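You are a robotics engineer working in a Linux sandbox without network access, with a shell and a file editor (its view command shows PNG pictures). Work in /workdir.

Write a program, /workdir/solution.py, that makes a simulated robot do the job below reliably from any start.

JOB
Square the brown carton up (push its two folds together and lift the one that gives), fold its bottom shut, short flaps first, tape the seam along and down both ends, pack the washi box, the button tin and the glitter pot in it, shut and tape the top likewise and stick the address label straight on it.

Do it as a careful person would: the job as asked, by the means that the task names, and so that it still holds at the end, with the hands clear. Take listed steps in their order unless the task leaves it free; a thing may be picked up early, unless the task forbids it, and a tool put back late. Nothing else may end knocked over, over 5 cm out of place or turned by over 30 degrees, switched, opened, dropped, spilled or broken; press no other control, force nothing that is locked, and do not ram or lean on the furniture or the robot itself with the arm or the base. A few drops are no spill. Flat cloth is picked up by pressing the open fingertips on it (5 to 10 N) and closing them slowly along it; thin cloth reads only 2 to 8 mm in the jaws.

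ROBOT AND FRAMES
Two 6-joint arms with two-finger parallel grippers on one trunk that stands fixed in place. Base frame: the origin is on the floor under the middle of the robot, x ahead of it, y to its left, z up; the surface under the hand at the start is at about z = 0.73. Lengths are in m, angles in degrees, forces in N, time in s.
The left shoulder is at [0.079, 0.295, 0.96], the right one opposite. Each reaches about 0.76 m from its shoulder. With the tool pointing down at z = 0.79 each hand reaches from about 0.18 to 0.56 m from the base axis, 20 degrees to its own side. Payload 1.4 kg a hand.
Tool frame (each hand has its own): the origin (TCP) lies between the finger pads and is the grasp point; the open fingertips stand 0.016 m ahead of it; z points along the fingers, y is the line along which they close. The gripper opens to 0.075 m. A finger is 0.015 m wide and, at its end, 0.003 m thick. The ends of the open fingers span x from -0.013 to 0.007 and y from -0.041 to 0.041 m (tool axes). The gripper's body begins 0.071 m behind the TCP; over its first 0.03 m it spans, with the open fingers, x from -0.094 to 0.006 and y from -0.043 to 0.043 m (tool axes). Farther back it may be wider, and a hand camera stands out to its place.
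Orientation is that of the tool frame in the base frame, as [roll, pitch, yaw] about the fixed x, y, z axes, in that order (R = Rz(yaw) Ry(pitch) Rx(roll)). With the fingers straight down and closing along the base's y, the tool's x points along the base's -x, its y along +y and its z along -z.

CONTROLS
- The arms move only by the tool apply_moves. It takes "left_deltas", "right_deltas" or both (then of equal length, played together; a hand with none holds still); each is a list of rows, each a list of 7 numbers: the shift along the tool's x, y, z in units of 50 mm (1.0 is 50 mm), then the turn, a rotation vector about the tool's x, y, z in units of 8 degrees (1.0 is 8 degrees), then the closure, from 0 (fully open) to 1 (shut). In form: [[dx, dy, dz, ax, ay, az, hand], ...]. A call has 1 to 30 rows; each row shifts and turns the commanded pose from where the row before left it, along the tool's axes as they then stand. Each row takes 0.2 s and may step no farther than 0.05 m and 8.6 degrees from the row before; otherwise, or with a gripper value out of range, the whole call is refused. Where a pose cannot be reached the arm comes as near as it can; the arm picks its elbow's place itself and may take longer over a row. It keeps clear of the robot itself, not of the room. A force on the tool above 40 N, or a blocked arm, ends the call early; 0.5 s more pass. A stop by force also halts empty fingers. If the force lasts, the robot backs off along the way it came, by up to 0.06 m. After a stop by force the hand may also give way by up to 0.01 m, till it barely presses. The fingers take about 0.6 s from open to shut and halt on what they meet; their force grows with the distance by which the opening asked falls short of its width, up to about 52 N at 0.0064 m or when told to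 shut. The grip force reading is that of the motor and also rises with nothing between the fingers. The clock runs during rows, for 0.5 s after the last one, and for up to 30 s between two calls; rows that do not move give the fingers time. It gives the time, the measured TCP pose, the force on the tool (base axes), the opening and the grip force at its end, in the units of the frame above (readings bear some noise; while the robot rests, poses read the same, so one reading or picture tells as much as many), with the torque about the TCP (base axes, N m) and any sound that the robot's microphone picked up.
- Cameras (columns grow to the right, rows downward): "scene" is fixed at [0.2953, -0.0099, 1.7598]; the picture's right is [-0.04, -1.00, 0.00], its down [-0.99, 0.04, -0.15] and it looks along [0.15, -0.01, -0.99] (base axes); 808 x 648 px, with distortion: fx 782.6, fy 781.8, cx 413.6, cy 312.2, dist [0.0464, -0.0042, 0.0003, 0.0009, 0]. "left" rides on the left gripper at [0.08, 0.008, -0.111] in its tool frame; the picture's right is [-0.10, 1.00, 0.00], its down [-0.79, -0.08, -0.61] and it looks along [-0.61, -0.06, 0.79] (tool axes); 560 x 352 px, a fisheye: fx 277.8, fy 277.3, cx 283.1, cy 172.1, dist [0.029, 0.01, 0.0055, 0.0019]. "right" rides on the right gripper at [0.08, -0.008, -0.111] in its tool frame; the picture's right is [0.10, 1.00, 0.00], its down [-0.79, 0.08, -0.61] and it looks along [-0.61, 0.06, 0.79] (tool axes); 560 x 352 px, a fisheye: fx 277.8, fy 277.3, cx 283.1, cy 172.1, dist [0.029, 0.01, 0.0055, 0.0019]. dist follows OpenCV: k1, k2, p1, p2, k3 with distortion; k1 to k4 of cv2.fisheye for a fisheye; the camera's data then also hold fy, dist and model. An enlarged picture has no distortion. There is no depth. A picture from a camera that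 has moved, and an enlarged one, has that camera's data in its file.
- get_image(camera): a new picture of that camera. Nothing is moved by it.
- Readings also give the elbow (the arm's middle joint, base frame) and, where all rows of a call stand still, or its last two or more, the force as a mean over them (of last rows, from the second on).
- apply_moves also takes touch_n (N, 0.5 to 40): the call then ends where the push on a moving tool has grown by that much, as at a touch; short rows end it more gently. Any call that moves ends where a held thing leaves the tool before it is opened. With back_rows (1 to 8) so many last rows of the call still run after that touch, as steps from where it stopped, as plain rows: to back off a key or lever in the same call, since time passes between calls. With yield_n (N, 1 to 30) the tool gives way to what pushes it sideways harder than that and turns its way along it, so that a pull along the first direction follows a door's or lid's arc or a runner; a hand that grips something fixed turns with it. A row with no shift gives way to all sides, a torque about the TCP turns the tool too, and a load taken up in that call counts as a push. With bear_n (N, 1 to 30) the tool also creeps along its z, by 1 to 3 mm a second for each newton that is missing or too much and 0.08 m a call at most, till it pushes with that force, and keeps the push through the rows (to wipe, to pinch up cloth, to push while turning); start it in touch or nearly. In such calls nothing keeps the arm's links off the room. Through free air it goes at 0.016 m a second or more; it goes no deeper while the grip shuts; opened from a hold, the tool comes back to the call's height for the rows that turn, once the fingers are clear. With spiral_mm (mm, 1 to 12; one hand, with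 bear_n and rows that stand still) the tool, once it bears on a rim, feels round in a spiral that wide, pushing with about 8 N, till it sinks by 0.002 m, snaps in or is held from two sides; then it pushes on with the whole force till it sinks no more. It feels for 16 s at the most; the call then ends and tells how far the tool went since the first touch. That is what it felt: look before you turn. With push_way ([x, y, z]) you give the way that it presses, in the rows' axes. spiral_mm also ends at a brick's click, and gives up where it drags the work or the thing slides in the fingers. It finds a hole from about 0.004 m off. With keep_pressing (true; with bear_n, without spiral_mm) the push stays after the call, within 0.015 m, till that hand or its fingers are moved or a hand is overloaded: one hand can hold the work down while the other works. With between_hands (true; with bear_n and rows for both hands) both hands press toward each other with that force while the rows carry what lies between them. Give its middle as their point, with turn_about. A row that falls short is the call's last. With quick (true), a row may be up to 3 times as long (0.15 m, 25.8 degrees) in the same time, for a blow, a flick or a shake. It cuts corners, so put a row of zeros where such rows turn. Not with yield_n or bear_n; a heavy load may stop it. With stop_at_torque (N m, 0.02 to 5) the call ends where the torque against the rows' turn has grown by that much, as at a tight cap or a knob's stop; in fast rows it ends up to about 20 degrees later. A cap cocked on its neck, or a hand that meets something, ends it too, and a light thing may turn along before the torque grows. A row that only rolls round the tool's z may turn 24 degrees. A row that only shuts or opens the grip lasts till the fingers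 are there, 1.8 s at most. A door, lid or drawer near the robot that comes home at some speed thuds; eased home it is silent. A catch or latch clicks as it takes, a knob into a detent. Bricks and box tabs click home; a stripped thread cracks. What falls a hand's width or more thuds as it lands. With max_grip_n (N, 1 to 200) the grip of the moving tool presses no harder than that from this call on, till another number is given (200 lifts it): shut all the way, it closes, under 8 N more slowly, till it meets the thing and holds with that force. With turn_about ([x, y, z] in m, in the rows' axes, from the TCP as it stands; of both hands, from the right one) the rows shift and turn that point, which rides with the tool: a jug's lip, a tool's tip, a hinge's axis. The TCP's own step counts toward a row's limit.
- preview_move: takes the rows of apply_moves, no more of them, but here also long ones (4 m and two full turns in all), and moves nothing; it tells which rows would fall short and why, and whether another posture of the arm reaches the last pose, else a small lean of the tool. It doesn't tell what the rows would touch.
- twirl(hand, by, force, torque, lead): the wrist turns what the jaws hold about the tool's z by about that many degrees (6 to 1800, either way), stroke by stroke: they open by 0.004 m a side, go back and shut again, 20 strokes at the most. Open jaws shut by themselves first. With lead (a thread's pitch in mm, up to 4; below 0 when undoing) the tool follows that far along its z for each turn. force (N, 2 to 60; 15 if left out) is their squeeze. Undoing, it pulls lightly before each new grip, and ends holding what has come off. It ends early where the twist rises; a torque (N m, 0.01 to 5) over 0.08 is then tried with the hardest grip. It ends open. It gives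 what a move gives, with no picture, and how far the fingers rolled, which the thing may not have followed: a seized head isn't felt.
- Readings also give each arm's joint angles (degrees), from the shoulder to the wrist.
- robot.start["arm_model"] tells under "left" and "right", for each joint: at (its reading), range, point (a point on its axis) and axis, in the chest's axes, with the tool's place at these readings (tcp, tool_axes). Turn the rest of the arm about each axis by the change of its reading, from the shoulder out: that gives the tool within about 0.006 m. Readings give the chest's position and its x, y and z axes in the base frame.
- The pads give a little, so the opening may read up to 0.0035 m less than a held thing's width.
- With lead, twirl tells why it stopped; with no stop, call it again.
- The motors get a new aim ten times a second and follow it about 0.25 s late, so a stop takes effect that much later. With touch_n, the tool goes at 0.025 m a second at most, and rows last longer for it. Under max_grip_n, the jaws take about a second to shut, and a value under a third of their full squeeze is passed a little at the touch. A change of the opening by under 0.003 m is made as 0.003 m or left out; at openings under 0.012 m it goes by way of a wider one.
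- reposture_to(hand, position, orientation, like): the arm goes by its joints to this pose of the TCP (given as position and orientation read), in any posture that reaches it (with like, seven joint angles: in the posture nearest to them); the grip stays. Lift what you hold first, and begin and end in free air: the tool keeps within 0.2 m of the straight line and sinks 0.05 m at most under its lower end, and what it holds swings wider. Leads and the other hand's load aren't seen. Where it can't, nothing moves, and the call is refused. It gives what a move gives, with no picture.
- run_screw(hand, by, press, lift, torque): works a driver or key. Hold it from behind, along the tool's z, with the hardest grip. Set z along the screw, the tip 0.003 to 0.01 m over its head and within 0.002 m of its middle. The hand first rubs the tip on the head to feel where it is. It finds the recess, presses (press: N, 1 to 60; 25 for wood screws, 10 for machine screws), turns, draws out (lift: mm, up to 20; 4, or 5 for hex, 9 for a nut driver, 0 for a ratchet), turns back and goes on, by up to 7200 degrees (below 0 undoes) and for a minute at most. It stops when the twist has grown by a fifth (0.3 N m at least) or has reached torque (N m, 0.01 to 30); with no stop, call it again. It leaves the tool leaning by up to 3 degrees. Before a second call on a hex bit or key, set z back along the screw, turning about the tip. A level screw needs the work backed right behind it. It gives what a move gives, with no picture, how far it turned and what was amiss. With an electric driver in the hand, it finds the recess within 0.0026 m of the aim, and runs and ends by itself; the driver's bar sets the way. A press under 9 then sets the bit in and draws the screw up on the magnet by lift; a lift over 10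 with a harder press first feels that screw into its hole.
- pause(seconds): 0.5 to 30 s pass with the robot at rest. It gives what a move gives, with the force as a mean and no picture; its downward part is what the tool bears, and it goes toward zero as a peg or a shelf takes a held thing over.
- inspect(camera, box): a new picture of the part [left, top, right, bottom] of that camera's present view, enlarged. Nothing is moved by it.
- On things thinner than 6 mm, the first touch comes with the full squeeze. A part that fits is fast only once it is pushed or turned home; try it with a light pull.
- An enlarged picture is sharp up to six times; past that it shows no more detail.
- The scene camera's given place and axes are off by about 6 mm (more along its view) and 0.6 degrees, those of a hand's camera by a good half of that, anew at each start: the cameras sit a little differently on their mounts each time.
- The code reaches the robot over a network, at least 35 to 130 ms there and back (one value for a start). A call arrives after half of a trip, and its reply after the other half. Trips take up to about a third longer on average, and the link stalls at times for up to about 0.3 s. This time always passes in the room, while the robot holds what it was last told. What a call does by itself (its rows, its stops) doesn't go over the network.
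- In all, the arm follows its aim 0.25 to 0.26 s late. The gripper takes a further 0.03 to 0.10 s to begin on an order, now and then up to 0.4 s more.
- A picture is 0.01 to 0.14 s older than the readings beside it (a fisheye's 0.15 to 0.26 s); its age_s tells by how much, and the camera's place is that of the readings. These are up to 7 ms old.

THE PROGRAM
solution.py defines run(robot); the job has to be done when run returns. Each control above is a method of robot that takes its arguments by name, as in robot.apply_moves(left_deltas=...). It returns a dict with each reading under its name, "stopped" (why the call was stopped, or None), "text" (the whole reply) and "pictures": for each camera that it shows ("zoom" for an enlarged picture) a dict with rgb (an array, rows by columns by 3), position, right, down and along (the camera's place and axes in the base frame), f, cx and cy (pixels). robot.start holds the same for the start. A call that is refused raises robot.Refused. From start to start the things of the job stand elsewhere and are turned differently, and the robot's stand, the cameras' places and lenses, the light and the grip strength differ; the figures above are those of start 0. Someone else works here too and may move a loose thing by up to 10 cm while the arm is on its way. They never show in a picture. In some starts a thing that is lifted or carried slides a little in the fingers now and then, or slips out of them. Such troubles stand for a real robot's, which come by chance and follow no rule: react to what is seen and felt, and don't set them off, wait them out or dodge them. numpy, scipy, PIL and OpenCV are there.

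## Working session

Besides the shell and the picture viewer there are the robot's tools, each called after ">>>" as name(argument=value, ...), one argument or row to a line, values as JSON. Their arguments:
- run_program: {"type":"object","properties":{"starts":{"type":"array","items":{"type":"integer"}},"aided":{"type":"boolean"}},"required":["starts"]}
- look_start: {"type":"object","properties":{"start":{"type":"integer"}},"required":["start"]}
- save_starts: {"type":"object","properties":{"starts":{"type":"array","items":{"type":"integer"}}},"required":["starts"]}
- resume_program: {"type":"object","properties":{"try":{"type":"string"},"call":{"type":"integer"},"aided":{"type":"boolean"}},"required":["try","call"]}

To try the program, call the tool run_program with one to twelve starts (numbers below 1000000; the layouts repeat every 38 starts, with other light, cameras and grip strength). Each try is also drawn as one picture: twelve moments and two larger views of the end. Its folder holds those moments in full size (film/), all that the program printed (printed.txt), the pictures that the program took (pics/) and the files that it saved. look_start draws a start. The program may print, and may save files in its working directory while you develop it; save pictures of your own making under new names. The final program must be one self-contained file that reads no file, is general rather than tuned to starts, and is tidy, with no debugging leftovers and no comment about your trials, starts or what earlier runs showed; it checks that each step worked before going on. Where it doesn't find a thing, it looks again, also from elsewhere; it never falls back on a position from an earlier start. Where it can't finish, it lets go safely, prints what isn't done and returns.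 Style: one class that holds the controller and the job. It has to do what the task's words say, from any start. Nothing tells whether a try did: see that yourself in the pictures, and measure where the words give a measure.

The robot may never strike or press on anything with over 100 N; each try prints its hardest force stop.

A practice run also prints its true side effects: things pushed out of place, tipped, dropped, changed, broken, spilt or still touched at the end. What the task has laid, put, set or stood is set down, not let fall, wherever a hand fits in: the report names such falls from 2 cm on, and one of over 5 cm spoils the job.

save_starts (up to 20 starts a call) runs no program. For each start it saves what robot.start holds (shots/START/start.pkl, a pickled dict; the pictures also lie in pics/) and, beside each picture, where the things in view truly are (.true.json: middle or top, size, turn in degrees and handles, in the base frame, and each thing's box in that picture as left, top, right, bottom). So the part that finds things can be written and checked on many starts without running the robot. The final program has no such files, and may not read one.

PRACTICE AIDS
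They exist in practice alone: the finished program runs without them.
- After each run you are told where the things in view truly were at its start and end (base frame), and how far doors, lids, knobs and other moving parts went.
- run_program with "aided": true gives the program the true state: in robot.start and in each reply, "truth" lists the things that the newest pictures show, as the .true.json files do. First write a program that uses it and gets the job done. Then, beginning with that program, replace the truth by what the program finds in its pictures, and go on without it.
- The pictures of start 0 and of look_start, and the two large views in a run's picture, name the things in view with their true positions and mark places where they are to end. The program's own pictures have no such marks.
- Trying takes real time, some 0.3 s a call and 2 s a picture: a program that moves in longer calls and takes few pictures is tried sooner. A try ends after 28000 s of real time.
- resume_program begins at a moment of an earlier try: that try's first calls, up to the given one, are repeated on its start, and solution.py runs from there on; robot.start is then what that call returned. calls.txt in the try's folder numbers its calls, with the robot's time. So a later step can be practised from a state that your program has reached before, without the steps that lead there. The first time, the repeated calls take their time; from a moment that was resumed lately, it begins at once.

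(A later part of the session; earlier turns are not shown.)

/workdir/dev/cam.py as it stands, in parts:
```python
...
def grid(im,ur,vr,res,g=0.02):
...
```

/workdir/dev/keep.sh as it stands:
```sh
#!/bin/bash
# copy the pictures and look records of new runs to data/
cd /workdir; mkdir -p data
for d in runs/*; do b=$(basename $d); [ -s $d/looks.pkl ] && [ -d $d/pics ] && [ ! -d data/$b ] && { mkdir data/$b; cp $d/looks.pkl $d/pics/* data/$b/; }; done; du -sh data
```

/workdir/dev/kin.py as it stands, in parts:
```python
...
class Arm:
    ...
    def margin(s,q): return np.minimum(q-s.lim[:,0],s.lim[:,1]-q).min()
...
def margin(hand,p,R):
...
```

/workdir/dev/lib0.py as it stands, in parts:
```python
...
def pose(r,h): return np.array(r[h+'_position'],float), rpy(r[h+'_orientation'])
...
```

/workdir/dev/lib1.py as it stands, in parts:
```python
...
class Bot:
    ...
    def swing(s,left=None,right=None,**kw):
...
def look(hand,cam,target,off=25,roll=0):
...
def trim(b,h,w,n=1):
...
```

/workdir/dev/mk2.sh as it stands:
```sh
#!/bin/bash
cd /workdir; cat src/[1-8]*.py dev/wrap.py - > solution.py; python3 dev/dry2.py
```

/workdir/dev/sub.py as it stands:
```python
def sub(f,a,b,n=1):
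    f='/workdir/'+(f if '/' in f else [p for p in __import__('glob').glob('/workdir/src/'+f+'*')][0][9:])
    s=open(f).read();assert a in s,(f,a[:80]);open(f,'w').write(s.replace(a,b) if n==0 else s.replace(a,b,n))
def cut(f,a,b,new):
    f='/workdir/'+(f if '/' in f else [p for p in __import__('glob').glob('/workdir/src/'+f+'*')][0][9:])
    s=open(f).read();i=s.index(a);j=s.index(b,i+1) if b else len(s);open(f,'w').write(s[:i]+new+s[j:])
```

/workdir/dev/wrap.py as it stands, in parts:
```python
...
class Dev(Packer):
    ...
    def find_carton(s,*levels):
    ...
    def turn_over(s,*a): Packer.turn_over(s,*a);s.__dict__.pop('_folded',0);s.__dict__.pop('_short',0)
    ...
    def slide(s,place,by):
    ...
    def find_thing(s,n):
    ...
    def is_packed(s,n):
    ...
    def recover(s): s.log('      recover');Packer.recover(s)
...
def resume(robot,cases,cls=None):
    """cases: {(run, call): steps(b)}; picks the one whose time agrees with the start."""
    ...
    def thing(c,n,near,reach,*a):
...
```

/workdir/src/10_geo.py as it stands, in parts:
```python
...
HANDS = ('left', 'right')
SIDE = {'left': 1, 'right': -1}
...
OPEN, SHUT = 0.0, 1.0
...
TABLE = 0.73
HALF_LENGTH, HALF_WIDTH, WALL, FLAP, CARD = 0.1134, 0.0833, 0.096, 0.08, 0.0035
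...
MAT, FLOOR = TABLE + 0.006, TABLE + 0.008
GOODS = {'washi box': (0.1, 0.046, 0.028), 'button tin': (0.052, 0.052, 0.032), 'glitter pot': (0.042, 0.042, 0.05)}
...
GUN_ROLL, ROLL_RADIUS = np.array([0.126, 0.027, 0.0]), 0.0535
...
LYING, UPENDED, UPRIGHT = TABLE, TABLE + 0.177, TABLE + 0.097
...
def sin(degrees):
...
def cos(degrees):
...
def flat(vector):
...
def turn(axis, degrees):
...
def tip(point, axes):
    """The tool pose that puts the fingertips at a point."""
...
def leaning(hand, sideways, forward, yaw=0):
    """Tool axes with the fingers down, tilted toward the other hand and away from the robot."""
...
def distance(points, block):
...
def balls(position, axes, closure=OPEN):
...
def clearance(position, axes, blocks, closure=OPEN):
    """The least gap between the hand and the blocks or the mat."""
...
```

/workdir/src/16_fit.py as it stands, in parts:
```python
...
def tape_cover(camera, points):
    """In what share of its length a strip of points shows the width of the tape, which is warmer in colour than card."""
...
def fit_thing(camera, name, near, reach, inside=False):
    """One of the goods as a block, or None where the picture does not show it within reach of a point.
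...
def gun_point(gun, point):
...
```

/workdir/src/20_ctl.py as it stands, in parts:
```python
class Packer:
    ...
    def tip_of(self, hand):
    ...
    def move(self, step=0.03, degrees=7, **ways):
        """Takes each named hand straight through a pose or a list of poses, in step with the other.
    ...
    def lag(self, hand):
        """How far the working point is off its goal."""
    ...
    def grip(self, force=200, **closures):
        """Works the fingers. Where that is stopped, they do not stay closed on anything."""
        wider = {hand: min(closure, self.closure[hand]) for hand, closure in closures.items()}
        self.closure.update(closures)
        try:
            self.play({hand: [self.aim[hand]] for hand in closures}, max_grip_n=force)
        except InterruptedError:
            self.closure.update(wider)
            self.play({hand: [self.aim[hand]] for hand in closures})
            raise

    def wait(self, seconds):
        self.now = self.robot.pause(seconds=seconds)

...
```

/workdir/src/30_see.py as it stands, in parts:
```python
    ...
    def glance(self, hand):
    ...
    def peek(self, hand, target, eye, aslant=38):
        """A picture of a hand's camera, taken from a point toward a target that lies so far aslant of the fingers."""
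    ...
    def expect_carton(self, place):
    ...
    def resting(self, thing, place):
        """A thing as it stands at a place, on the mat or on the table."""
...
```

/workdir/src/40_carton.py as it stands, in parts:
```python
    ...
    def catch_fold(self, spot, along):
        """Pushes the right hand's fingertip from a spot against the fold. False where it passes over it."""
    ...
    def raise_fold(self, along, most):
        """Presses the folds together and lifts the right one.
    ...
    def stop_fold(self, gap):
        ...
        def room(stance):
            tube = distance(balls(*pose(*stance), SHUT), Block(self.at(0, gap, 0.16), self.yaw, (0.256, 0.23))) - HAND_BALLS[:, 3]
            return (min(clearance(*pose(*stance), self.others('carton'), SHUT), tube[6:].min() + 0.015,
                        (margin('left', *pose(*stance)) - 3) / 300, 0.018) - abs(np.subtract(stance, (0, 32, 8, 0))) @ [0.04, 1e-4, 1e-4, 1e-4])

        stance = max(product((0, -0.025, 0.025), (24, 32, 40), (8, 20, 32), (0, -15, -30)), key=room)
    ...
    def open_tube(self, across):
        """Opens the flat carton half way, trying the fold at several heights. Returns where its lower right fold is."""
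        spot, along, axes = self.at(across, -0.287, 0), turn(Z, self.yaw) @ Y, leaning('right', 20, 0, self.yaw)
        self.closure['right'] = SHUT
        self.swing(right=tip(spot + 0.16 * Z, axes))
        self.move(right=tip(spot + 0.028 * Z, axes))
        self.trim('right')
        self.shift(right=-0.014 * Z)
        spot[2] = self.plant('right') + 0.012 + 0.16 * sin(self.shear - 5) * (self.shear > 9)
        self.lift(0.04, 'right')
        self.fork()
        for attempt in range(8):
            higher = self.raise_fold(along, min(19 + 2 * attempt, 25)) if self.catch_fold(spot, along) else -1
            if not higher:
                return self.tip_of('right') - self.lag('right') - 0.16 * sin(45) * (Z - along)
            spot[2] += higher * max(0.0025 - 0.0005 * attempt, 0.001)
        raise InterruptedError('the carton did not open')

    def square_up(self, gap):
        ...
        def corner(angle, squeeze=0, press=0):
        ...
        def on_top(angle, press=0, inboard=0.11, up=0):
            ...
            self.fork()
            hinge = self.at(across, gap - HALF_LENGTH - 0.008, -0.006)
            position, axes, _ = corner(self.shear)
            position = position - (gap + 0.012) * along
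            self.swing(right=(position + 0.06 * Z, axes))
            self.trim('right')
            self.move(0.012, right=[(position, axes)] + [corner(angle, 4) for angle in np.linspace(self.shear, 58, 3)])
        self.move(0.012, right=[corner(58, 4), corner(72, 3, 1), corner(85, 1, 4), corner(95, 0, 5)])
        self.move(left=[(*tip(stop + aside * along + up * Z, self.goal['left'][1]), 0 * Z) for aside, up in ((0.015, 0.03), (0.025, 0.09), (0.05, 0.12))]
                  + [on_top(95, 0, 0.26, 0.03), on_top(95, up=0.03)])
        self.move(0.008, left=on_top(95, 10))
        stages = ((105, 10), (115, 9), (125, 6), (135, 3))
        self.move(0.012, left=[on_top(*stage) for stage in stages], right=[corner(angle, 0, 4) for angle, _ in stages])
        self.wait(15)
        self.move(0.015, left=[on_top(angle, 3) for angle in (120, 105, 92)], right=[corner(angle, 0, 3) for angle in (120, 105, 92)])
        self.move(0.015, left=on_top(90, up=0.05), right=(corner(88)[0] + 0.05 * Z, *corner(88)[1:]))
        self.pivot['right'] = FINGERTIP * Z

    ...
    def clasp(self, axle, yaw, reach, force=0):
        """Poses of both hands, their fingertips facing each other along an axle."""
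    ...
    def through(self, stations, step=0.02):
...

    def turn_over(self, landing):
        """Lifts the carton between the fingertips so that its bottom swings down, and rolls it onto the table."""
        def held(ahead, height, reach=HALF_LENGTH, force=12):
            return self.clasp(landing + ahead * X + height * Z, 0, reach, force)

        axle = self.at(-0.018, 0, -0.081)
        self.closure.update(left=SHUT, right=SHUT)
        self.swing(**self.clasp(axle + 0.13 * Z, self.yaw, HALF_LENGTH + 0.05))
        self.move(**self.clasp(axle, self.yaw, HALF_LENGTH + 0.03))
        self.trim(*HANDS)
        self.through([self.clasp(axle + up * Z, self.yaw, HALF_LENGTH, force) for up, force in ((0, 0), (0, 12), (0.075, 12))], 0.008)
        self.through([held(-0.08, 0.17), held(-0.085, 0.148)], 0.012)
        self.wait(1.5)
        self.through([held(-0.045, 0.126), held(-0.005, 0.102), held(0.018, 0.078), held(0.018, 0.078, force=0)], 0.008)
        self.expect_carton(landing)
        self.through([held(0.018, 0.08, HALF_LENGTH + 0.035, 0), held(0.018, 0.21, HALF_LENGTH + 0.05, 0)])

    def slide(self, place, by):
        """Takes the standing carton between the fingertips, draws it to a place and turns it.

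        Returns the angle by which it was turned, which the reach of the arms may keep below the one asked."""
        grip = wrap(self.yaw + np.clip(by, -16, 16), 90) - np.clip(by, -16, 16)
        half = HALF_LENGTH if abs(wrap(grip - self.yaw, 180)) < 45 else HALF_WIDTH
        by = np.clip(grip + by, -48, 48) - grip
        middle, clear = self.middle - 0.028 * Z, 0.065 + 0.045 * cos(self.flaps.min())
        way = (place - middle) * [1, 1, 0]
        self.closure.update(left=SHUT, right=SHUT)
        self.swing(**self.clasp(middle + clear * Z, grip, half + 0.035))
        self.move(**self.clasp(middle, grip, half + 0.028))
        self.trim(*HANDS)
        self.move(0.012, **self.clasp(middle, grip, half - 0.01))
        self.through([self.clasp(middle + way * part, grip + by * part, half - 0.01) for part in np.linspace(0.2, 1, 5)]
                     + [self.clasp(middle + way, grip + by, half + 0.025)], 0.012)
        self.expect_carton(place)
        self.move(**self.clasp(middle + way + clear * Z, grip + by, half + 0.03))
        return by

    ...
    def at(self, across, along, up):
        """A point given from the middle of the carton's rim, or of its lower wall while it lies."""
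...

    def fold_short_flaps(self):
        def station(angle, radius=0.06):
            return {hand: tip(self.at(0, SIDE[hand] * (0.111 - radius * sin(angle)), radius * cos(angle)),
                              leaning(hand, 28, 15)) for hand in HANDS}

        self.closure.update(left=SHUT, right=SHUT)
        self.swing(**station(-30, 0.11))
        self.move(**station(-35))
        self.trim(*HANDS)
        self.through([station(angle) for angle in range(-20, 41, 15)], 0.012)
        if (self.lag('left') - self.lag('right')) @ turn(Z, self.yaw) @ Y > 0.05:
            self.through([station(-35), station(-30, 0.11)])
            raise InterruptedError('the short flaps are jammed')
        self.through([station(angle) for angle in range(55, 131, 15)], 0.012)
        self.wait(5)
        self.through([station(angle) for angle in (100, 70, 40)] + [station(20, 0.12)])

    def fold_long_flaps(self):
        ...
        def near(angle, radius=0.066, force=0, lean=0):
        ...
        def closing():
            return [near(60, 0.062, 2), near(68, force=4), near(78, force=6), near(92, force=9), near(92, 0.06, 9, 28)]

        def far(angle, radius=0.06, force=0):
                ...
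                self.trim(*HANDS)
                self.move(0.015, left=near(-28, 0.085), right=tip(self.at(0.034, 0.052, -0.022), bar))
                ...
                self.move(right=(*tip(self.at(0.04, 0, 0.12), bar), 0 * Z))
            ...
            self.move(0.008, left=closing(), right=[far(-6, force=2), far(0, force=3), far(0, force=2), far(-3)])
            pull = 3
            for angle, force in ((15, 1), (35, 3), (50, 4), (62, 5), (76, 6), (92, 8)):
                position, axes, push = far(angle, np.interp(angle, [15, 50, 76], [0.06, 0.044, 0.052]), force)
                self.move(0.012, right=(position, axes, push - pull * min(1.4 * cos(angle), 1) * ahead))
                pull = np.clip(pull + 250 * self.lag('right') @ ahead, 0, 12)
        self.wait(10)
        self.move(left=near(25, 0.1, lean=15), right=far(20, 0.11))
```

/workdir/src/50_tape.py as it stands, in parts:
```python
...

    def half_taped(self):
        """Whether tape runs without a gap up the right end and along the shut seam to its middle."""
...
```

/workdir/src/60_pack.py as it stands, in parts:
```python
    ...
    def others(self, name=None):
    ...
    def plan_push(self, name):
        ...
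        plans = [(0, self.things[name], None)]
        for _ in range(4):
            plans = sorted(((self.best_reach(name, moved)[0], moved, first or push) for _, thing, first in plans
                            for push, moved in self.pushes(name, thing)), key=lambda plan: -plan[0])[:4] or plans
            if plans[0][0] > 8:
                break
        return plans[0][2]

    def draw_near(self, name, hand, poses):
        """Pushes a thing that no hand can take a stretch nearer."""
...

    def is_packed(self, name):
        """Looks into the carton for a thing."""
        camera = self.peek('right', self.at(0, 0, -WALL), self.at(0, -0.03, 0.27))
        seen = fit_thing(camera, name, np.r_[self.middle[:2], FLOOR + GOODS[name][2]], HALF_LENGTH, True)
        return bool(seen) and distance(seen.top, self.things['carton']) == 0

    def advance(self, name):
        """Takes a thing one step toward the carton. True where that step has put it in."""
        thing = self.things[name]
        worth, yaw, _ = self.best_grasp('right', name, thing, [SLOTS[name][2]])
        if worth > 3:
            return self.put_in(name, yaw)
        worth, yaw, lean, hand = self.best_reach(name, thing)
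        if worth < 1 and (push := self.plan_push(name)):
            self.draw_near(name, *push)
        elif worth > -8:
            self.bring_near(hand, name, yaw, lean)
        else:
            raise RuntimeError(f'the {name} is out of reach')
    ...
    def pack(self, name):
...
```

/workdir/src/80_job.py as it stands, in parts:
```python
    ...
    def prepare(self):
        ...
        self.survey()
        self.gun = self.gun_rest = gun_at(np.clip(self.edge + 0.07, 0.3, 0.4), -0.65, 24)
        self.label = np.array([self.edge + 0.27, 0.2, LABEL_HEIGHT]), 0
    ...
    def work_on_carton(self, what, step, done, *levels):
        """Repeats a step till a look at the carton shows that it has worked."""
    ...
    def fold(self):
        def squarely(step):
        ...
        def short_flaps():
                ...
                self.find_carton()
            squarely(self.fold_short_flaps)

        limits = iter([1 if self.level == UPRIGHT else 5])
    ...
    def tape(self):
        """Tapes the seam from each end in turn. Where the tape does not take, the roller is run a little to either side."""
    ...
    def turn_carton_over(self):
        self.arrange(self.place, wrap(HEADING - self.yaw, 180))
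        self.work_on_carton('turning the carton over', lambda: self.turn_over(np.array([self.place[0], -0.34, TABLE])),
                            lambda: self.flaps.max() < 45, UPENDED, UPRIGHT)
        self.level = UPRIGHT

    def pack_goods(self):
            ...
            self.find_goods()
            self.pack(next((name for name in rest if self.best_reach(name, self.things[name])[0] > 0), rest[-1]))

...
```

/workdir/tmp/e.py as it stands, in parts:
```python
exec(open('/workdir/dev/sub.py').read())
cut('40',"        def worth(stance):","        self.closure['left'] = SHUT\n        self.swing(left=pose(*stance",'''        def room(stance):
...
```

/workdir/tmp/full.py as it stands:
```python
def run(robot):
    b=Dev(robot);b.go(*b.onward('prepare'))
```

```bash
cd /workdir && rm -rf src_ctx17 && cp -r src src_ctx17 && cat > tmp/e2.py <<'EOF'
exec(open('/workdir/dev/sub.py').read())
# opening
sub('40',"""        spot, along, axes = self.at(across, -0.287, 0), turn(Z, self.yaw) @ Y, leaning('right', 20, 0, self.yaw)
""","""        along, axes = turn(Z, self.yaw) @ Y, leaning('right', 20, 0, self.yaw)
        room = np.linalg.norm(flat(self.at(across, -0.28, 0) - gun_point(self.gun, GUN_ROLL))) - ROLL_RADIUS
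        spot = self.at(across, -0.28 - np.clip(room - 0.022, 0.007, 0.024), 0)
""")
sub('40',"""        for attempt in range(8):
            higher = self.raise_fold(along, min(19 + 2 * attempt, 25)) if self.catch_fold(spot, along) else -1
            if not higher:
                return self.tip_of('right') - self.lag('right') - 0.16 * sin(45) * (Z - along)
            spot[2] += higher * max(0.0025 - 0.0005 * attempt, 0.001)
""","""        step = -0.0025
        for attempt in range(8):
            higher = self.raise_fold(along, min(19 + 2 * attempt, 25)) if self.catch_fold(spot, along) else -1
            if not higher:
                return self.tip_of('right') - self.lag('right') - 0.16 * sin(45) * (Z - along)
            step = step if higher * step > 0 else higher * max(0.7 * abs(step), 0.001)
            spot[2] += step
""")
sub('80',"-0.65, 24)","-0.66, 24)")
# squaring
sub('40',"""            return (min(clearance(*pose(*stance), self.others('carton'), SHUT), tube[6:].min() + 0.015,
                        (margin('left', *pose(*stance)) - 3) / 300, 0.018) - abs(np.subtract(stance, (0, 32, 8, 0))) @ [0.04, 1e-4, 1e-4, 1e-4])
""","""            free = min(clearance(position + aside * Y, axes, self.others('carton'), SHUT) + aside / 2 for aside in (0, 0.02))
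            return (min(free, tube[6:].min() + 0.015, (margin('left', position, axes) - 3) / 300, 0.018)
                    - abs(np.subtract(stance, (0, 32, 8, 0))) @ [0.04, 1e-4, 1e-4, 1e-4])
""")
sub('40',"""            tube = distance(balls(*pose(*stance), SHUT),""","""            position, axes = pose(*stance)
            tube = distance(balls(position, axes, SHUT),""")
sub('40',"""        self.move(left=[(*tip(stop + aside * along + up * Z, self.goal['left'][1]), 0 * Z) for aside, up in ((0.015, 0.03), (0.025, 0.09), (0.05, 0.12))]
                  + [on_top(95, 0, 0.26, 0.03), on_top(95, up=0.03)])
""","""        for _ in range(4):
            if self.now['right_contact_force'][2] < 9:
                hinge[2] -= 0.003
                self.move(right=corner(95, 0, 5))
        away = [(*tip(stop + aside * along + up * Z, self.goal['left'][1]), 0 * Z)
                for aside, up in ((0.01, 0.004), (0.024, 0.012), (0.03, 0.09), (0.05, 0.12))]
        self.move(0.02, left=away + [on_top(95, 0, 0.26, 0.03), on_top(95, up=0.03)])
""")
# turning over
cut('40',"    def turn_over(self","    def slide(self",'''    def turn_over(self):
        """Lifts the carton between the fingertips so that its bottom swings down, and rolls it onto the table.

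        Where no tape shows on top, an earlier go has left the carton on its side."""
        def held(ahead, height, reach=HALF_LENGTH, force=12):
            return self.clasp(landing + ahead * X + height * Z, 0, reach, force)

        upended = self.taped_share(self.find_carton(UPENDED), 0.015, 1.8 * HALF_LENGTH) > 0.5
        axle = self.at(-0.018, 0, -0.087) if upended else self.at(0.003, 0, -0.1)
        landing = np.array([self.place[0], -0.34, TABLE])
        self.closure.update(left=SHUT, right=SHUT)
        self.swing(**self.clasp(axle + 0.135 * Z, self.yaw, HALF_LENGTH + 0.05))
        self.move(**self.clasp(axle, self.yaw, HALF_LENGTH + 0.03))
        self.trim(*HANDS)
        self.through([self.clasp(axle + up * Z, self.yaw, HALF_LENGTH, force) for up, force in ((0, 0), (0, 12), (0.085, 12))], 0.008)
        self.through([held(-0.08, 0.175), held(-0.085, 0.153)], 0.012)
        self.wait(1.5)
        self.through([held(-0.045, 0.131), held(-0.005, 0.106), held(0.018, 0.082), held(0.018, 0.082, force=0)], 0.008)
        self.expect_carton(landing)
        self.through([held(0.018, 0.084, HALF_LENGTH + 0.035, 0), held(0.018, 0.21, HALF_LENGTH + 0.05, 0)])

''')
sub('80',"""        self.work_on_carton('turning the carton over', lambda: self.turn_over(np.array([self.place[0], -0.34, TABLE])),
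                            lambda: self.flaps.max() < 45, UPENDED, UPRIGHT)
""","""        self.work_on_carton('turning the carton over', self.turn_over, lambda: self.flaps[2:].max() < 35, UPENDED, UPRIGHT)
""")
cut('50',"    def half_taped(self)",None,'''    def taped_share(self, camera, start, end):
        """How much of a stretch shows tape. It is measured from the carton's right edge: down the end below zero, else along the seam."""
        way = np.arange(start, end, 0.002)
        points = grid(np.arange(-0.06, 0.061, 0.002), np.maximum(way, 0) - HALF_LENGTH, np.minimum(way, 0))
        return tape_cover(camera, self.middle + points @ turn(Z, self.yaw).T)

    def half_taped(self):
        """Whether tape runs without a gap up the right end and along the shut seam to its middle."""
        scene = self.find_carton()
        side = self.peek('right', self.at(0, -HALF_LENGTH, -0.01), self.at(-0.01, -HALF_LENGTH - 0.16, 0.11))
        return (self.taped_share(side, -0.036, 0.026) > 0.92
                and max(self.taped_share(camera, 0.015, HALF_LENGTH) for camera in (side, scene)) > 0.95)
''')
# short flaps
sub('40',"""    def fold_short_flaps(self):
""",'''    def fold_lone_flap(self, hand, other):
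        """Bends one short flap in, while the other hand backs the carton's opposite end."""
        def station(angle, radius, out, up):
            points = {hand: (0.111 - radius * sin(angle), radius * cos(angle)), other: (HALF_LENGTH + out, up)}
            return {name: tip(self.at(0, SIDE[name] * along, height), leaning(name, 32, 15)) for name, (along, height) in points.items()}

        self.closure.update(left=SHUT, right=SHUT)
        self.swing(**station(-30, 0.11, 0.04, 0.09))
        self.move(**station(-35, 0.06, 0.03, -0.018))
        self.trim(*HANDS)
        self.through([station(angle, 0.06, np.interp(angle, [-20, 10, 100], [0.01, -0.006, 0.006]), -0.018) for angle in range(-20, 116, 15)], 0.012)
        self.wait(5)
        self.through([station(70, 0.06, 0.03, -0.018), station(20, 0.12, 0.04, 0.1)])

    def fold_short_flaps(self):
''')
sub('80',"""            squarely(self.fold_short_flaps)
""","""            if np.ptp(self.flaps[:2]) > 25:
                self.fold_lone_flap(*(HANDS[flap] for flap in np.argsort(self.flaps[:2])))
            else:
                squarely(self.fold_short_flaps)
""")
# long flaps
sub('40',"near(92, force=9), near(92, 0.06, 9, 28)]","near(92, force=9), near(92, 0.06, 14, 28)]")
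sub('40',"""            pull = 3
            for angle, force in ((15, 1), (35, 3), (50, 4), (62, 5), (76, 6), (92, 8)):
                position, axes, push = far(angle, np.interp(angle, [15, 50, 76], [0.06, 0.044, 0.052]), force)
                self.move(0.012, right=(position, axes, push - pull * min(1.4 * cos(angle), 1) * ahead))
                pull = np.clip(pull + 250 * self.lag('right') @ ahead, 0, 12)
""","""            pull, lever = (5, 0.058) if self.flaps[2] > 35 else (3, 0.046)
            for angle, force in ((15, 1), (35, 3), (42, 3), (50, 4), (62, 5), (76, 6), (92, 8)):
                position, axes, push = far(angle, np.interp(angle, [15, 50, 76], [0.06, lever, 0.052]), force)
                push -= pull * min(1.4 * cos(angle), 1) * ahead
                self.move(0.012, left=(*self.goal['left'], -0.6 * flat(push) - 16 * Z), right=(position, axes, push))
                pull = np.clip(pull + 250 * self.lag('right') @ ahead, 0, 12)
""")
# packing
cut('60',"    def is_packed(self","    def advance(",'''    def is_packed(self, name):
        """Looks for a thing round where it last was, and where it is not there, in the carton and from other sides."""
        def outside(thing):
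            return distance(thing.top, self.things['carton']) > 0

        self.find_carton()
        seen = fit_thing(self.look(self.things[name].top, 0.7), name, self.things[name].top, 0.25)
        if seen and outside(seen):
            self.things[name] = self.resting(seen, seen.top)
            return False
        camera = self.peek('right', self.at(0, 0, -WALL), self.at(0, -0.03, 0.27))
        seen = fit_thing(camera, name, np.r_[self.middle[:2], FLOOR + GOODS[name][2]], HALF_LENGTH, True)
        if seen and not outside(seen):
            return True
        self.find_thing(name)
        return not outside(self.things[name])

''')
cut('60',"""            except InterruptedError:
                self.recover()
                self.find_carton()""",None,'''            except InterruptedError:
                self.recover()
            if self.is_packed(name):
                del self.things[name]
                return
        raise RuntimeError(f'the {name} is not in the carton')
''')
sub('80',"self.things[name])[0] > 0), rest[-1]))","self.things[name])[0] >= 1), rest[-1]))")
EOF
python3 tmp/e2.py; export OMP_NUM_THREADS=1; dev/mk2.sh < tmp/full.py | tail -7
cat > tmp/m.py <<'EOF'
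def run(robot):
    resume(robot,{('106_start118',176):'fold',('106_start149',446):lambda b:[lambda:b.glance('left'),'recover',lambda:b.pack('washi box')],('106_start148',439):'turn_carton_over',('106_start148',449):lambda b:[b.turn_over,lambda:b.find_carton(UPENDED,UPRIGHT)],
      ('106_start120',45):'open_carton',('106_start144',311):'pack_goods',('106_start148',608):'find_carton fold'})
EOF
grep -n "slide_fla" runs/106_start120/log.txt | head -1; dev/lg2 106_start120 42 47 80; dev/lg2 106_start144 304 314 60 | grep -v thing; grep -B3 "carton T \[ *461 -148" runs/106_start148/log.txt | cut -c1-60
```

```text
eased call 176 left 6 [43. 84. 14. 44. 72. 54.] 1.029
eased call 176 left 6 [43. 84. 14. 44. 72. 54.] 1.029
eased call 177 right 7 [-36.  83.  14.  98.  51. -36.] 1.037
eased call 177 right 19 [-37.  70.  14. 112.  51. -38.] 1.114
eased call 229 right 10 [-36.  73.  14. 102.  45. -32.] 1.058
label left 0 0 20 -1 [ 470 -150] [215.   1.  70.]
dry ok 412 calls 830 s
60: 45 73 slide_fla:sw l [434 -64 892] e [-2  2  2] [ 0  0 -1] F [-6  6 -1] o 0 m 34 
42 get_image right
gun flat [389 -664] 25 err [-1 -16 0] 2 0
43 69 park:sw r [9 -592 1039] e [1 3 -1] [1 0 1] F [0 -1 2] o 75 m 32 
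44 inspect scene [168, 145, 680, 580]
carton L [467 -105] 2 2 [0 0 0 0] err [-10 -5] 0.3
45 73 slide_fla:sw l [434 -64 892] e [-2 2 2] [0 0 -1] F [-6 6 -1] o 0 m 34 
45 73 slide_fla:sw r [441 -296 892] e [-3 0 2] [0 0 -1] F [-4 0 0] o 0 m 44 
46 75 slide_fla:mo l [431 -63 769] e [-4 3 4] [1 1 -1] F [0 0 2] o 0 m 57 
46 75 slide_fla:mo r [438 -295 767] e [-7 1 2] [0 1 0] F [0 0 2] o 0 m 62 
47 76 slide_fla:tr l [435 -67 766] e [0 -1 1] [0 0 0] F [0 1 2] o 0 m 59 
47 76 slide_fla:tr r [445 -297 763] e [1 -1 -2] [0 0 0] F [-4 2 1] o 0 m 62 
304 576 turn_over:th l [477 -228 805] e [1 -2 -3] [0 0 0] F 
304 576 turn_over:th r [481 -456 804] e [5 -2 -4] [0 -2 0] F
wall 90 B [90,90,90,90] T [0,0,1,-1] [0.447,-0.34,0.738] 93.
305 578 turn_over:th l [483 -182 938] e [7 -5 -2] [-1 -1 1] 
305 578 turn_over:th r [479 -507 932] e [3 -4 -8] [-1 -1 0] 
306 582 park:sw l [280 282 1041] e [0 -7 1] [-1 -1 0] F [1 -
306 582 park:sw r [10 -595 1035] e [2 1 -5] [2 0 1] F [0 -2 
307 inspect scene [307, 0, 732, 360]
carton T [451 -335] 4 90 [0 0 0 2] err [4 5] 0.8
308 inspect scene [101, 133, 707, 648]
label [432 220] 112 0.51 err [-4 3 0] 0.9
309 inspect scene [0, 170, 561, 648]
310 inspect scene [19, 163, 589, 648]
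311 inspect scene [9, 149, 595, 648]
312 inspect scene [310, 0, 736, 362]
carton T [451 -335] 4 90 [0 0 0 2] err [4 5] 0.7
draw near washi box left [620 297 764] -72
313 603 travel:sw l [643 223 887] e [1 -3 2] [-1 -1 1] F [-6
314 604 travel:mo l [637 225 791] e [-6 -1 1] [0 1 0] F [0 0
642 1180 park:sw l [ 285  287 1044] e [ 5 -2  4] [-1 -1  0] 
642 1180 park:sw r [  14 -601 1037] e [ 6 -6 -3] [-1  0  1] 
643 inspect scene [156, 132, 627, 532]
      carton T [ 461 -148] 12 90 [ 0 86 -4  0] err [-5 -6] -
```

```bash
cd /workdir && export OMP_NUM_THREADS=1; sed -i "s/120',45/120',44/; s/144',311/144',307/; s/148',608/148',643/" tmp/m.py; for k in 0 3 6; do K=$k dev/mk2.sh < tmp/m.py | tail -4; done
```

```text
eased call 14 right 6 [ 4. 59. 14. 82. 56. 11.] 1.037
dry ok 24 calls 49 s
eased call 1 right 14 [-37.  70.  14. 106.  45. -33.] 1.088
eased call 7 right 5 [-36.  82.  14.  99.  51. -37.] 1.02
eased call 7 right 16 [-38.  70.  14. 113.  51. -39.] 1.097
dry ok 8 calls 24 s
dry ok 24 calls 53 s
```

>>> resume_program(
  try="106_start118",
  call=176,
  aided=true,
)

```text
start 118: the program ran to its end; ended at 423 s after 51 calls; force stops 0; side effects: none; picture: runs/107_start118/film.png
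truly, at the start (base frame, m): brown carton middle [0.491, -0.227, 0.732], turned -67.0 degrees; washi box middle [0.673, 0.046, 0.75], turned 78.0 degrees; brown carton inside top [0.452, -0.243, 0.813], turned -67.0 degrees; button tin middle [0.582, 0.015, 0.752], turned 91.0 degrees; glitter pot middle [0.596, 0.104, 0.761], turned 81.0 degrees; address label middle [0.474, 0.078, 0.811], turned 81.0 degrees; brown carton left bottom flap middle [0.401, -0.232, 0.738], turned to 0.0 degrees (shut 90.0, open 0.0); brown carton front bottom flap middle [0.409, -0.262, 0.732], turned to 0.0 degrees (shut 90.0, open 0.0); brown carton left wall middle [0.479, -0.199, 0.738], turned to 2.0 degrees (shut 90.0, open 0.0); label feeder middle [0.448, 0.082, 0.773], turned 81.0 degrees; brown carton left top flap middle [0.557, -0.166, 0.738], turned to 0.0 degrees (shut 90.0, open 0.0); brown carton front top flap middle [0.573, -0.192, 0.732], turned to 0.0 degrees (shut 90.0, open 0.0); brown carton back bottom flap middle [0.471, -0.409, 0.741], turned to 0.0 degrees (shut 90.0, open 0.0); brown carton back wall middle [0.553, -0.374, 0.741], turned to 178.0 degrees (shut 90.0, open 0.0); card mat middle [0.545, 0.067, 0.733], turned 81.0 degrees; brown carton back top flap middle [0.635, -0.34, 0.741], turned to 0.0 degrees (shut 90.0, open 0.0)
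truly, at the end (base frame, m): brown carton middle [0.367, -0.213, 0.858], turned -90.0 degrees; washi box middle [0.673, 0.046, 0.75], turned 78.0 degrees; brown carton inside top [0.449, -0.213, 0.901], turned -90.0 degrees; button tin middle [0.582, 0.015, 0.752], turned 91.0 degrees; glitter pot middle [0.596, 0.104, 0.761], turned 81.0 degrees; address label middle [0.474, 0.078, 0.811], turned 81.0 degrees; label feeder middle [0.448, 0.082, 0.773], turned 81.0 degrees
truly, parts that move: brown carton left bottom flap turns from 90 (shut) to 0 (open) degrees: 0 at the start, 0 to 100.7 on the way, 87.8 at the end; brown carton front bottom flap turns from 90 (shut) to 0 (open) degrees: 0 at the start, -3.2 to 90.3 on the way, 52.9 at the end; brown carton left wall turns from 90 (shut) to 0 (open) degrees: 2 at the start, 2 to 135 on the way, 90.5 at the end; brown carton left top flap turns from 90 (shut) to 0 (open) degrees: 0 at the start, 0 to 0.6 on the way, 0.2 at the end; brown carton front top flap turns from 90 (shut) to 0 (open) degrees: 0 at the start, -1.7 to 18.1 on the way, 7.8 at the end; brown carton back bottom flap turns from 90 (shut) to 0 (open) degrees: 0 at the start, -22.3 to 90.3 on the way, 52.1 at the end; brown carton back wall turns from 90 (shut) to 0 (open) degrees: 178 at the start, 45 to 178 on the way, 89.5 at the end; brown carton back top flap turns from 90 (shut) to 0 (open) degrees: 0 at the start, -5.1 to 12.9 on the way, 0.4 at the end
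```

>>> resume_program(
  try="106_start120",
  call=44,
  aided=true,
)

```text
start 120: the program ran to its end; ended at 434 s after 268 calls; force stops 2, the hardest at 48 N; side effects: none; picture: runs/108_start120/film.png
truly, at the start (base frame, m): washi box middle [0.489, 0.069, 0.75], turned 1.0 degrees; brown carton inside top [0.435, -0.102, 0.813], turned -88.0 degrees; button tin middle [0.438, 0.15, 0.752], turned 14.0 degrees; glitter pot middle [0.528, 0.156, 0.761], turned 4.0 degrees; address label middle [0.475, 0.27, 0.811], turned 4.0 degrees; brown carton left bottom flap middle [0.391, -0.074, 0.738], turned to 0.0 degrees (shut 90.0, open 0.0); brown carton front bottom flap middle [0.388, -0.104, 0.732], turned to 0.0 degrees (shut 90.0, open 0.0); brown carton left wall middle [0.476, -0.07, 0.738], turned to 2.0 degrees (shut 90.0, open 0.0); card mat middle [0.48, 0.198, 0.733], turned 4.0 degrees; brown carton back bottom flap middle [0.395, -0.264, 0.741], turned to 0.0 degrees (shut 90.0, open 0.0); label feeder middle [0.473, 0.296, 0.773], turned 4.0 degrees; brown carton back wall middle [0.483, -0.26, 0.741], turned to 178.0 degrees (shut 90.0, open 0.0); brown carton left top flap middle [0.56, -0.067, 0.738], turned to 0.0 degrees (shut 90.0, open 0.0); brown carton front top flap middle [0.566, -0.097, 0.732], turned to 0.0 degrees (shut 90.0, open 0.0); brown carton back top flap middle [0.572, -0.257, 0.741], turned to 0.0 degrees (shut 90.0, open 0.0)
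truly, at the end (base frame, m): brown carton middle [0.381, -0.166, 0.859], turned -93.0 degrees; washi box middle [0.489, 0.069, 0.75], turned 1.0 degrees; brown carton inside top [0.462, -0.171, 0.901], turned -93.0 degrees; button tin middle [0.438, 0.15, 0.752], turned 14.0 degrees; glitter pot middle [0.528, 0.156, 0.761], turned 4.0 degrees; address label middle [0.475, 0.27, 0.811], turned 4.0 degrees; label feeder middle [0.473, 0.296, 0.773], turned 4.0 degrees; card mat middle [0.48, 0.198, 0.733], turned 4.0 degrees; brown carton left bottom flap middle [0.469, -0.06, 0.944], turned to 0.1 degrees (shut 90.0, open 0.0); brown carton left wall middle [0.469, -0.06, 0.859], turned to 89.5 degrees (shut 90.0, open 0.0)
truly, parts that move: brown carton left bottom flap turns from 90 (shut) to 0 (open) degrees: 0 at the start, 0 to 0.6 on the way, 0.1 at the end; brown carton front bottom flap turns from 90 (shut) to 0 (open) degrees: 0 at the start, -0.3 to 0.2 on the way, 0.1 at the end; brown carton left wall turns from 90 (shut) to 0 (open) degrees: 2 at the start, 2 to 135 on the way, 89.5 at the end; brown carton back bottom flap turns from 90 (shut) to 0 (open) degrees: 0 at the start, -14.9 to 5.3 on the way, -0.6 at the end; brown carton back wall turns from 90 (shut) to 0 (open) degrees: 178 at the start, 45 to 178 on the way, 90.5 at the end; brown carton left top flap turns from 90 (shut) to 0 (open) degrees: 0 at the start, -0.2 to 0.3 on the way, 0.1 at the end; brown carton front top flap turns from 90 (shut) to 0 (open) degrees: 0 at the start, -0.1 to 0.2 on the way, 0.1 at the end; brown carton back top flap turns from 90 (shut) to 0 (open) degrees: 0 at the start, 0 to 0.5 on the way, -0 at the end
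```

>>> resume_program(
  try="106_start149",
  call=446,
  aided=true,
)

```text
start 149: the program ran to its end; ended at 955 s after 49 calls; force stops 0; side effects: none; picture: runs/109_start149/film.png
truly, at the start (base frame, m): brown carton middle [0.433, -0.107, 0.732], turned -63.0 degrees; washi box middle [0.671, 0.209, 0.75], turned 91.0 degrees; brown carton inside top [0.396, -0.126, 0.813], turned -63.0 degrees; button tin middle [0.59, 0.157, 0.752], turned 104.0 degrees; glitter pot middle [0.583, 0.247, 0.761], turned 94.0 degrees; address label middle [0.47, 0.194, 0.811], turned 94.0 degrees; label feeder middle [0.444, 0.192, 0.773], turned 94.0 degrees; brown carton left bottom flap middle [0.344, -0.118, 0.738], turned to 0.0 degrees (shut 90.0, open 0.0); brown carton front bottom flap middle [0.354, -0.147, 0.732], turned to 0.0 degrees (shut 90.0, open 0.0); brown carton left wall middle [0.42, -0.08, 0.738], turned to 2.0 degrees (shut 90.0, open 0.0); brown carton left top flap middle [0.496, -0.042, 0.738], turned to 0.0 degrees (shut 90.0, open 0.0); brown carton front top flap middle [0.513, -0.067, 0.732], turned to 0.0 degrees (shut 90.0, open 0.0); card mat middle [0.541, 0.199, 0.733], turned 94.0 degrees; brown carton back bottom flap middle [0.426, -0.29, 0.741], turned to 0.0 degrees (shut 90.0, open 0.0); brown carton back wall middle [0.505, -0.25, 0.741], turned to 178.0 degrees (shut 90.0, open 0.0); brown carton back top flap middle [0.585, -0.21, 0.741], turned to 0.0 degrees (shut 90.0, open 0.0)
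truly, at the end (base frame, m): brown carton middle [0.351, -0.347, 0.78], turned 92.0 degrees; washi box middle [0.407, -0.367, 0.751], turned 91.0 degrees; brown carton inside top [0.433, -0.344, 0.738], turned 92.0 degrees; button tin middle [0.406, -0.286, 0.753], turned 104.0 degrees; glitter pot middle [0.469, -0.349, 0.759], turned 155.0 degrees; address label middle [0.47, 0.194, 0.811], turned 94.0 degrees; label feeder middle [0.444, 0.192, 0.773], turned 94.0 degrees; card mat middle [0.541, 0.199, 0.733], turned 94.0 degrees; brown carton front top flap middle [0.346, -0.347, 0.868], turned to -6.7 degrees (shut 90.0, open 0.0)
truly, parts that move: brown carton left bottom flap turns from 90 (shut) to 0 (open) degrees: 0 at the start, 0 to 130.5 on the way, 90 at the end; brown carton front bottom flap turns from 90 (shut) to 0 (open) degrees: 0 at the start, -2.5 to 90.3 on the way, 90.2 at the end; brown carton left wall turns from 90 (shut) to 0 (open) degrees: 2 at the start, 2 to 135 on the way, 88.3 at the end; brown carton left top flap turns from 90 (shut) to 0 (open) degrees: 0 at the start, 0 to 1.2 on the way, 1 at the end; brown carton front top flap turns from 90 (shut) to 0 (open) degrees: 0 at the start, -20.7 to 1.5 on the way, -6.7 at the end; brown carton back bottom flap turns from 90 (shut) to 0 (open) degrees: 0 at the start, -19.5 to 90.3 on the way, 90.2 at the end; brown carton back wall turns from 90 (shut) to 0 (open) degrees: 178 at the start, 45 to 178 on the way, 91.7 at the end; brown carton back top flap turns from 90 (shut) to 0 (open) degrees: 0 at the start, -2.2 to 6.8 on the way, -1.2 at the end
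```

>>> resume_program(
  try="106_start148",
  call=449,
  aided=true,
)

```text
start 148: the program ran to its end; ended at 814 s after 11 calls; force stops 1, the hardest at 40 N; side effects: none; picture: runs/110_start148/film.png
truly, at the start (base frame, m): brown carton middle [0.463, -0.236, 0.732], turned -88.0 degrees; washi box middle [0.615, 0.149, 0.75], turned 87.0 degrees; brown carton inside top [0.421, -0.238, 0.813], turned -88.0 degrees; button tin middle [0.53, 0.104, 0.752], turned 100.0 degrees; glitter pot middle [0.53, 0.194, 0.761], turned 90.0 degrees; address label middle [0.413, 0.15, 0.811], turned 90.0 degrees; label feeder middle [0.387, 0.15, 0.773], turned 90.0 degrees; card mat middle [0.485, 0.149, 0.733], turned 90.0 degrees; brown carton left bottom flap middle [0.377, -0.209, 0.738], turned to 0.0 degrees (shut 90.0, open 0.0); brown carton front bottom flap middle [0.375, -0.239, 0.732], turned to 0.0 degrees (shut 90.0, open 0.0); brown carton left wall middle [0.462, -0.206, 0.738], turned to 2.0 degrees (shut 90.0, open 0.0); brown carton back bottom flap middle [0.38, -0.399, 0.741], turned to 0.0 degrees (shut 90.0, open 0.0); brown carton left top flap middle [0.547, -0.203, 0.738], turned to 0.0 degrees (shut 90.0, open 0.0); brown carton front top flap middle [0.552, -0.233, 0.732], turned to 0.0 degrees (shut 90.0, open 0.0); brown carton back wall middle [0.469, -0.396, 0.741], turned to 178.0 degrees (shut 90.0, open 0.0); brown carton back top flap middle [0.558, -0.393, 0.741], turned to 0.0 degrees (shut 90.0, open 0.0)
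truly, at the end (base frame, m): brown carton middle [0.39, -0.329, 0.78], turned 91.0 degrees; washi box middle [0.615, 0.149, 0.75], turned 87.0 degrees; brown carton inside top [0.472, -0.327, 0.738], turned 91.0 degrees; button tin middle [0.53, 0.104, 0.752], turned 100.0 degrees; glitter pot middle [0.53, 0.194, 0.761], turned 90.0 degrees; address label middle [0.413, 0.15, 0.811], turned 90.0 degrees; label feeder middle [0.387, 0.15, 0.773], turned 90.0 degrees; card mat middle [0.485, 0.149, 0.733], turned 90.0 degrees
truly, parts that move: brown carton left bottom flap turns from 90 (shut) to 0 (open) degrees: 0 at the start, 0 to 114.6 on the way, 89.9 at the end; brown carton front bottom flap turns from 90 (shut) to 0 (open) degrees: 0 at the start, -4.3 to 90.3 on the way, 90.2 at the end; brown carton left wall turns from 90 (shut) to 0 (open) degrees: 2 at the start, 2 to 135 on the way, 90 at the end; brown carton back bottom flap turns from 90 (shut) to 0 (open) degrees: 0 at the start, -19.5 to 90.3 on the way, 90.2 at the end; brown carton left top flap turns from 90 (shut) to 0 (open) degrees: 0 at the start, -1.8 to 2.7 on the way, 1.2 at the end; brown carton front top flap turns from 90 (shut) to 0 (open) degrees: 0 at the start, -20.9 to 2.3 on the way, -3.2 at the end; brown carton back wall turns from 90 (shut) to 0 (open) degrees: 178 at the start, 45 to 178 on the way, 90 at the end; brown carton back top flap turns from 90 (shut) to 0 (open) degrees: 0 at the start, -7.7 to 13 on the way, -0.7 at the end
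```

>>> resume_program(
  try="106_start148",
  call=643,
  aided=true,
)

```text
start 148: the program ran to its end; ended at 1470 s after 139 calls; force stops 8, the hardest at 51 N; side effects: none; picture: runs/111_start148/film.png
truly, at the start (base frame, m): brown carton middle [0.463, -0.236, 0.732], turned -88.0 degrees; washi box middle [0.615, 0.149, 0.75], turned 87.0 degrees; brown carton inside top [0.421, -0.238, 0.813], turned -88.0 degrees; button tin middle [0.53, 0.104, 0.752], turned 100.0 degrees; glitter pot middle [0.53, 0.194, 0.761], turned 90.0 degrees; address label middle [0.413, 0.15, 0.811], turned 90.0 degrees; label feeder middle [0.387, 0.15, 0.773], turned 90.0 degrees; card mat middle [0.485, 0.149, 0.733], turned 90.0 degrees; brown carton left bottom flap middle [0.377, -0.209, 0.738], turned to 0.0 degrees (shut 90.0, open 0.0); brown carton front bottom flap middle [0.375, -0.239, 0.732], turned to 0.0 degrees (shut 90.0, open 0.0); brown carton left wall middle [0.462, -0.206, 0.738], turned to 2.0 degrees (shut 90.0, open 0.0); brown carton back bottom flap middle [0.38, -0.399, 0.741], turned to 0.0 degrees (shut 90.0, open 0.0); brown carton left top flap middle [0.547, -0.203, 0.738], turned to 0.0 degrees (shut 90.0, open 0.0); brown carton front top flap middle [0.552, -0.233, 0.732], turned to 0.0 degrees (shut 90.0, open 0.0); brown carton back wall middle [0.469, -0.396, 0.741], turned to 178.0 degrees (shut 90.0, open 0.0); brown carton back top flap middle [0.558, -0.393, 0.741], turned to 0.0 degrees (shut 90.0, open 0.0)
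truly, at the end (base frame, m): brown carton middle [0.369, -0.16, 0.78], turned 88.0 degrees; washi box middle [0.422, -0.209, 0.751], turned -90.0 degrees; brown carton inside top [0.451, -0.163, 0.738], turned 88.0 degrees; button tin middle [0.423, -0.078, 0.753], turned 116.0 degrees; glitter pot middle [0.47, -0.118, 0.762], turned 101.0 degrees; address label middle [0.413, 0.149, 0.811], turned 90.0 degrees; label feeder middle [0.387, 0.15, 0.773], turned 90.0 degrees; card mat middle [0.485, 0.149, 0.733], turned 90.0 degrees
truly, parts that move: brown carton left bottom flap turns from 90 (shut) to 0 (open) degrees: 0 at the start, 0 to 89.9 on the way, 89.7 at the end; brown carton front bottom flap turns from 90 (shut) to 0 (open) degrees: 0 at the start, 0 to 90.2 on the way, 90.1 at the end; brown carton left wall turns from 90 (shut) to 0 (open) degrees: 2 at the start, 2 to 90.1 on the way, 90 at the end; brown carton back bottom flap turns from 90 (shut) to 0 (open) degrees: 0 at the start, 0 to 90.3 on the way, 90 at the end; brown carton left top flap turns from 90 (shut) to 0 (open) degrees: 0 at the start, -1.3 to 130.2 on the way, 87.3 at the end; brown carton front top flap turns from 90 (shut) to 0 (open) degrees: 0 at the start, -4.4 to 90.3 on the way, 52.1 at the end; brown carton back wall turns from 90 (shut) to 0 (open) degrees: 178 at the start, 89.9 to 178 on the way, 90 at the end; brown carton back top flap turns from 90 (shut) to 0 (open) degrees: 0 at the start, -4.8 to 7.3 on the way, 1.3 at the end
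STOP folding the long flaps did not work
```

```bash
cd /workdir && dev/keep.sh; python3 dev/foldstat.py 107 | cut -c1-160; dev/sm 111_start148 "" 150 | head -14;  python3 dev/sqstat.py "108_*" | cut -c1-200; dev/sm 108_start120 "" 150 | head -20; dev/sm 109_start149 "thing|packed|drawn" 100
```

```text
1.9G	data
107_start118 B [473 -205] 10 93   [2 9] | L15 3:-2,-6(+14) L14 4:43,-3(+20) L12 5:45,-5(+18) 8:90,8(+11)
107_start118 B [448 -204] 3 91   [0 8] | 5:90,10(-4) 8:90,29(-6)
111_start148 T [455 -157] 2 90   [-3 -6] | L8 3:-4,-4(+0) L8 4:55,-5(+1) L5 5:54,-1(+4) 8:90,7(+7) 8:47,1(+7)
111_start148 T [460 -160] 1 90   [-5 -5] | L8 3:47,-2(+0) L9 4:56,-2(+0) L6 5:60,-1(+1) 8:90,6(+0) 8:50,1(+0)
111_start148 T [463 -165] 0 90   [-2 -5] | L10 3:51,-1(+0) L10 4:63,-3(+0) L9 5:63,-1(+0) 8:90,5(-2) 8:51,1(-2)
111_start148 T [459 -171] -3 90   [-5 -4] | L7 3:53,1(-2) L8 4:60,0(-2) L7 5:61,0(-3) 8:90,6(-3) 8:52,1(-3)
111_start148 T [456 -179] -6 90   [-4 -5] | L5 3:53,1(-1) L8 4:61,0(-1) L7 5:61,0(-1) 8:90,6(-4) 8:52,1(-3)
111_start148 T [458 -152] 9 90   [-5 -5] | L14 3:52,-4(-1) L13 4:67,-3(-1) L13 5:67,-1(-1) 8:90,5(-6) 8:52,1(-6)
111_start148 T [452 -161] 3 90   [-5 -5] | L14 3:52,-3(-2) L13 4:66,-2(-2) L12 5:66,-1(-2) 8:90,6(-6) 8:52,1(-6)
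 carton T [511 -409] 1 90 [2 70 -6 2] err [-3 -2] -0.6
647 1175 slide:sw l [492 -207 938] e [-16 54 29] [-8 -7 6] F [-6 4 0] o 0 m 5 right hand out of reach, approached as far as the arm can:row 1 (row 1: 
647 1175 slide:sw r [506 -540 900] e [-8 17 -9] [-9 4 11] F [3 -2 -1] o 0 m 10 right hand out of reach, approached as far as the arm can:row 1 (row 1:
 trouble folding the short flaps a pose was out of reach
 recover
 carton T [511 -409] 1 90 [2 70 -6 2] err [-3 -3] 0.5
 carton T [456 -152] 6 90 [0 70 -4 0] err [-4 -6] -0.6
 carton T [455 -157] 2 90 [68 68 -6 0] err [-3 -6] -0.6
672 1235 fold_long:mo l [326 -107 904] e [-1 -2 1] [0 0 1] F [0 0 2] o 0 m 51 the right forearm leant on something, up to 8 N:
672 1235 fold_long:mo r [492 -99 818] e [6 5 13] [2 0 0] F [-3 0 8] o 0 m 23 the right forearm leant on something, up to 8 N:
673 1238 fold_long:mo l [398 -106 866] e [-15 -5 7] [-1 4 0] F [-10 4 4] o 0 m 45 the right forearm leant on something, up to 8 N:
673 1238 fold_long:mo r [495 -98 819] e [8 6 14] [3 -1 0] F [-3 1 7] o 0 m 23 the right forearm leant on something, up to 8 N:
674 1240 fold_long:mo r [505 -154 951] e [10 2 4] [1 0 -1] F [0 0 -1] o 0 m 30 the right forearm leant on something, up to 5 N:
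677 1249 fold_long:mo l [407 -116 849] e [-19 -16 24] [-7 11 -9] F [-2 6 11] o 0 m 65 stopped in row 15 (left hand): the force on the tool passed its 
108_start120 
  C 2/0(-20) 2/1(-21) 2/2(-24) 2/2(-27) 2/5(-21) 2/8(-15) 2/12(-7) 2/20(-9) S2/28 TROUBLE 
  C 2/0(-22) 2/1(-22) 2/2(-27) 2/2(-29) 2/5(-23) 2/7(-17) 2/11(-7) 2/19(-9) S2/28 TROUBLE 
  C 2/1(-3) 2/1(-4) 8/0(-10) 9/0(-13) 14/0(-8) 22/0(-6) 32/0(-5) 46/0(-4) S93/1 S94/1 S95/1 S96/1 S95/0 S94/0 S135/0 S112/0 S93/0
 carton L [467 -105] 2 2 [0 0 0 0] err [-10 -5] 0.1
 carton L [409 -185] 0 2 [0 0 0 0] err [-9 -3] 0.3
124 167 square_up:mo r [437 -349 869] e [26 -86 -5] [-13 -7 0] F [-1 -9 8] o 43 m 33 stopped in row 10 (right hand): the force on the tool passed its 
 trouble squaring the carton stopped in row 10 (right hand): the force on the tool passed its limit
 recover
 carton L [418 -108] 1 2 [0 0 0 0] err [-9 -4] -0.2
 carton L [421 -171] 0 2 [0 0 0 0] err [-8 -3] -0.5
204 266 square_up:mo r [443 -331 868] e [17 -88 -3] [-13 -6 2] F [1 -11 10] o 42 m 35 stopped in row 11 (right hand): the force on the tool passed its
 trouble squaring the carton stopped in row 11 (right hand): the force on the tool passed its limit
 recover
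 carton L [430 -114] 3 2 [0 0 0 0] err [-9 -4] 0.4
 carton L [422 -178] -1 2 [0 0 0 0] err [-9 -3] 0.5
 carton L [435 -206] -3 92 [0 0 0 0] err [-9 -1] -0.5
 carton B [454 -174] -4 90 [0 0 0 0] err [-7 -3] 0.1
 thing washi fishe [642 186] 0.41 err [4 -16 0] 2 
 thing washi fishe [382 -141] 0.89 err [3 -1 0] -1 
 thing washi scene [405 -369] 0.83 err [-2 -2 -7] 4
 thing washi fishe [405 -322] 0.47 err [-2 45 1] -3 4
 packed washi box True
```

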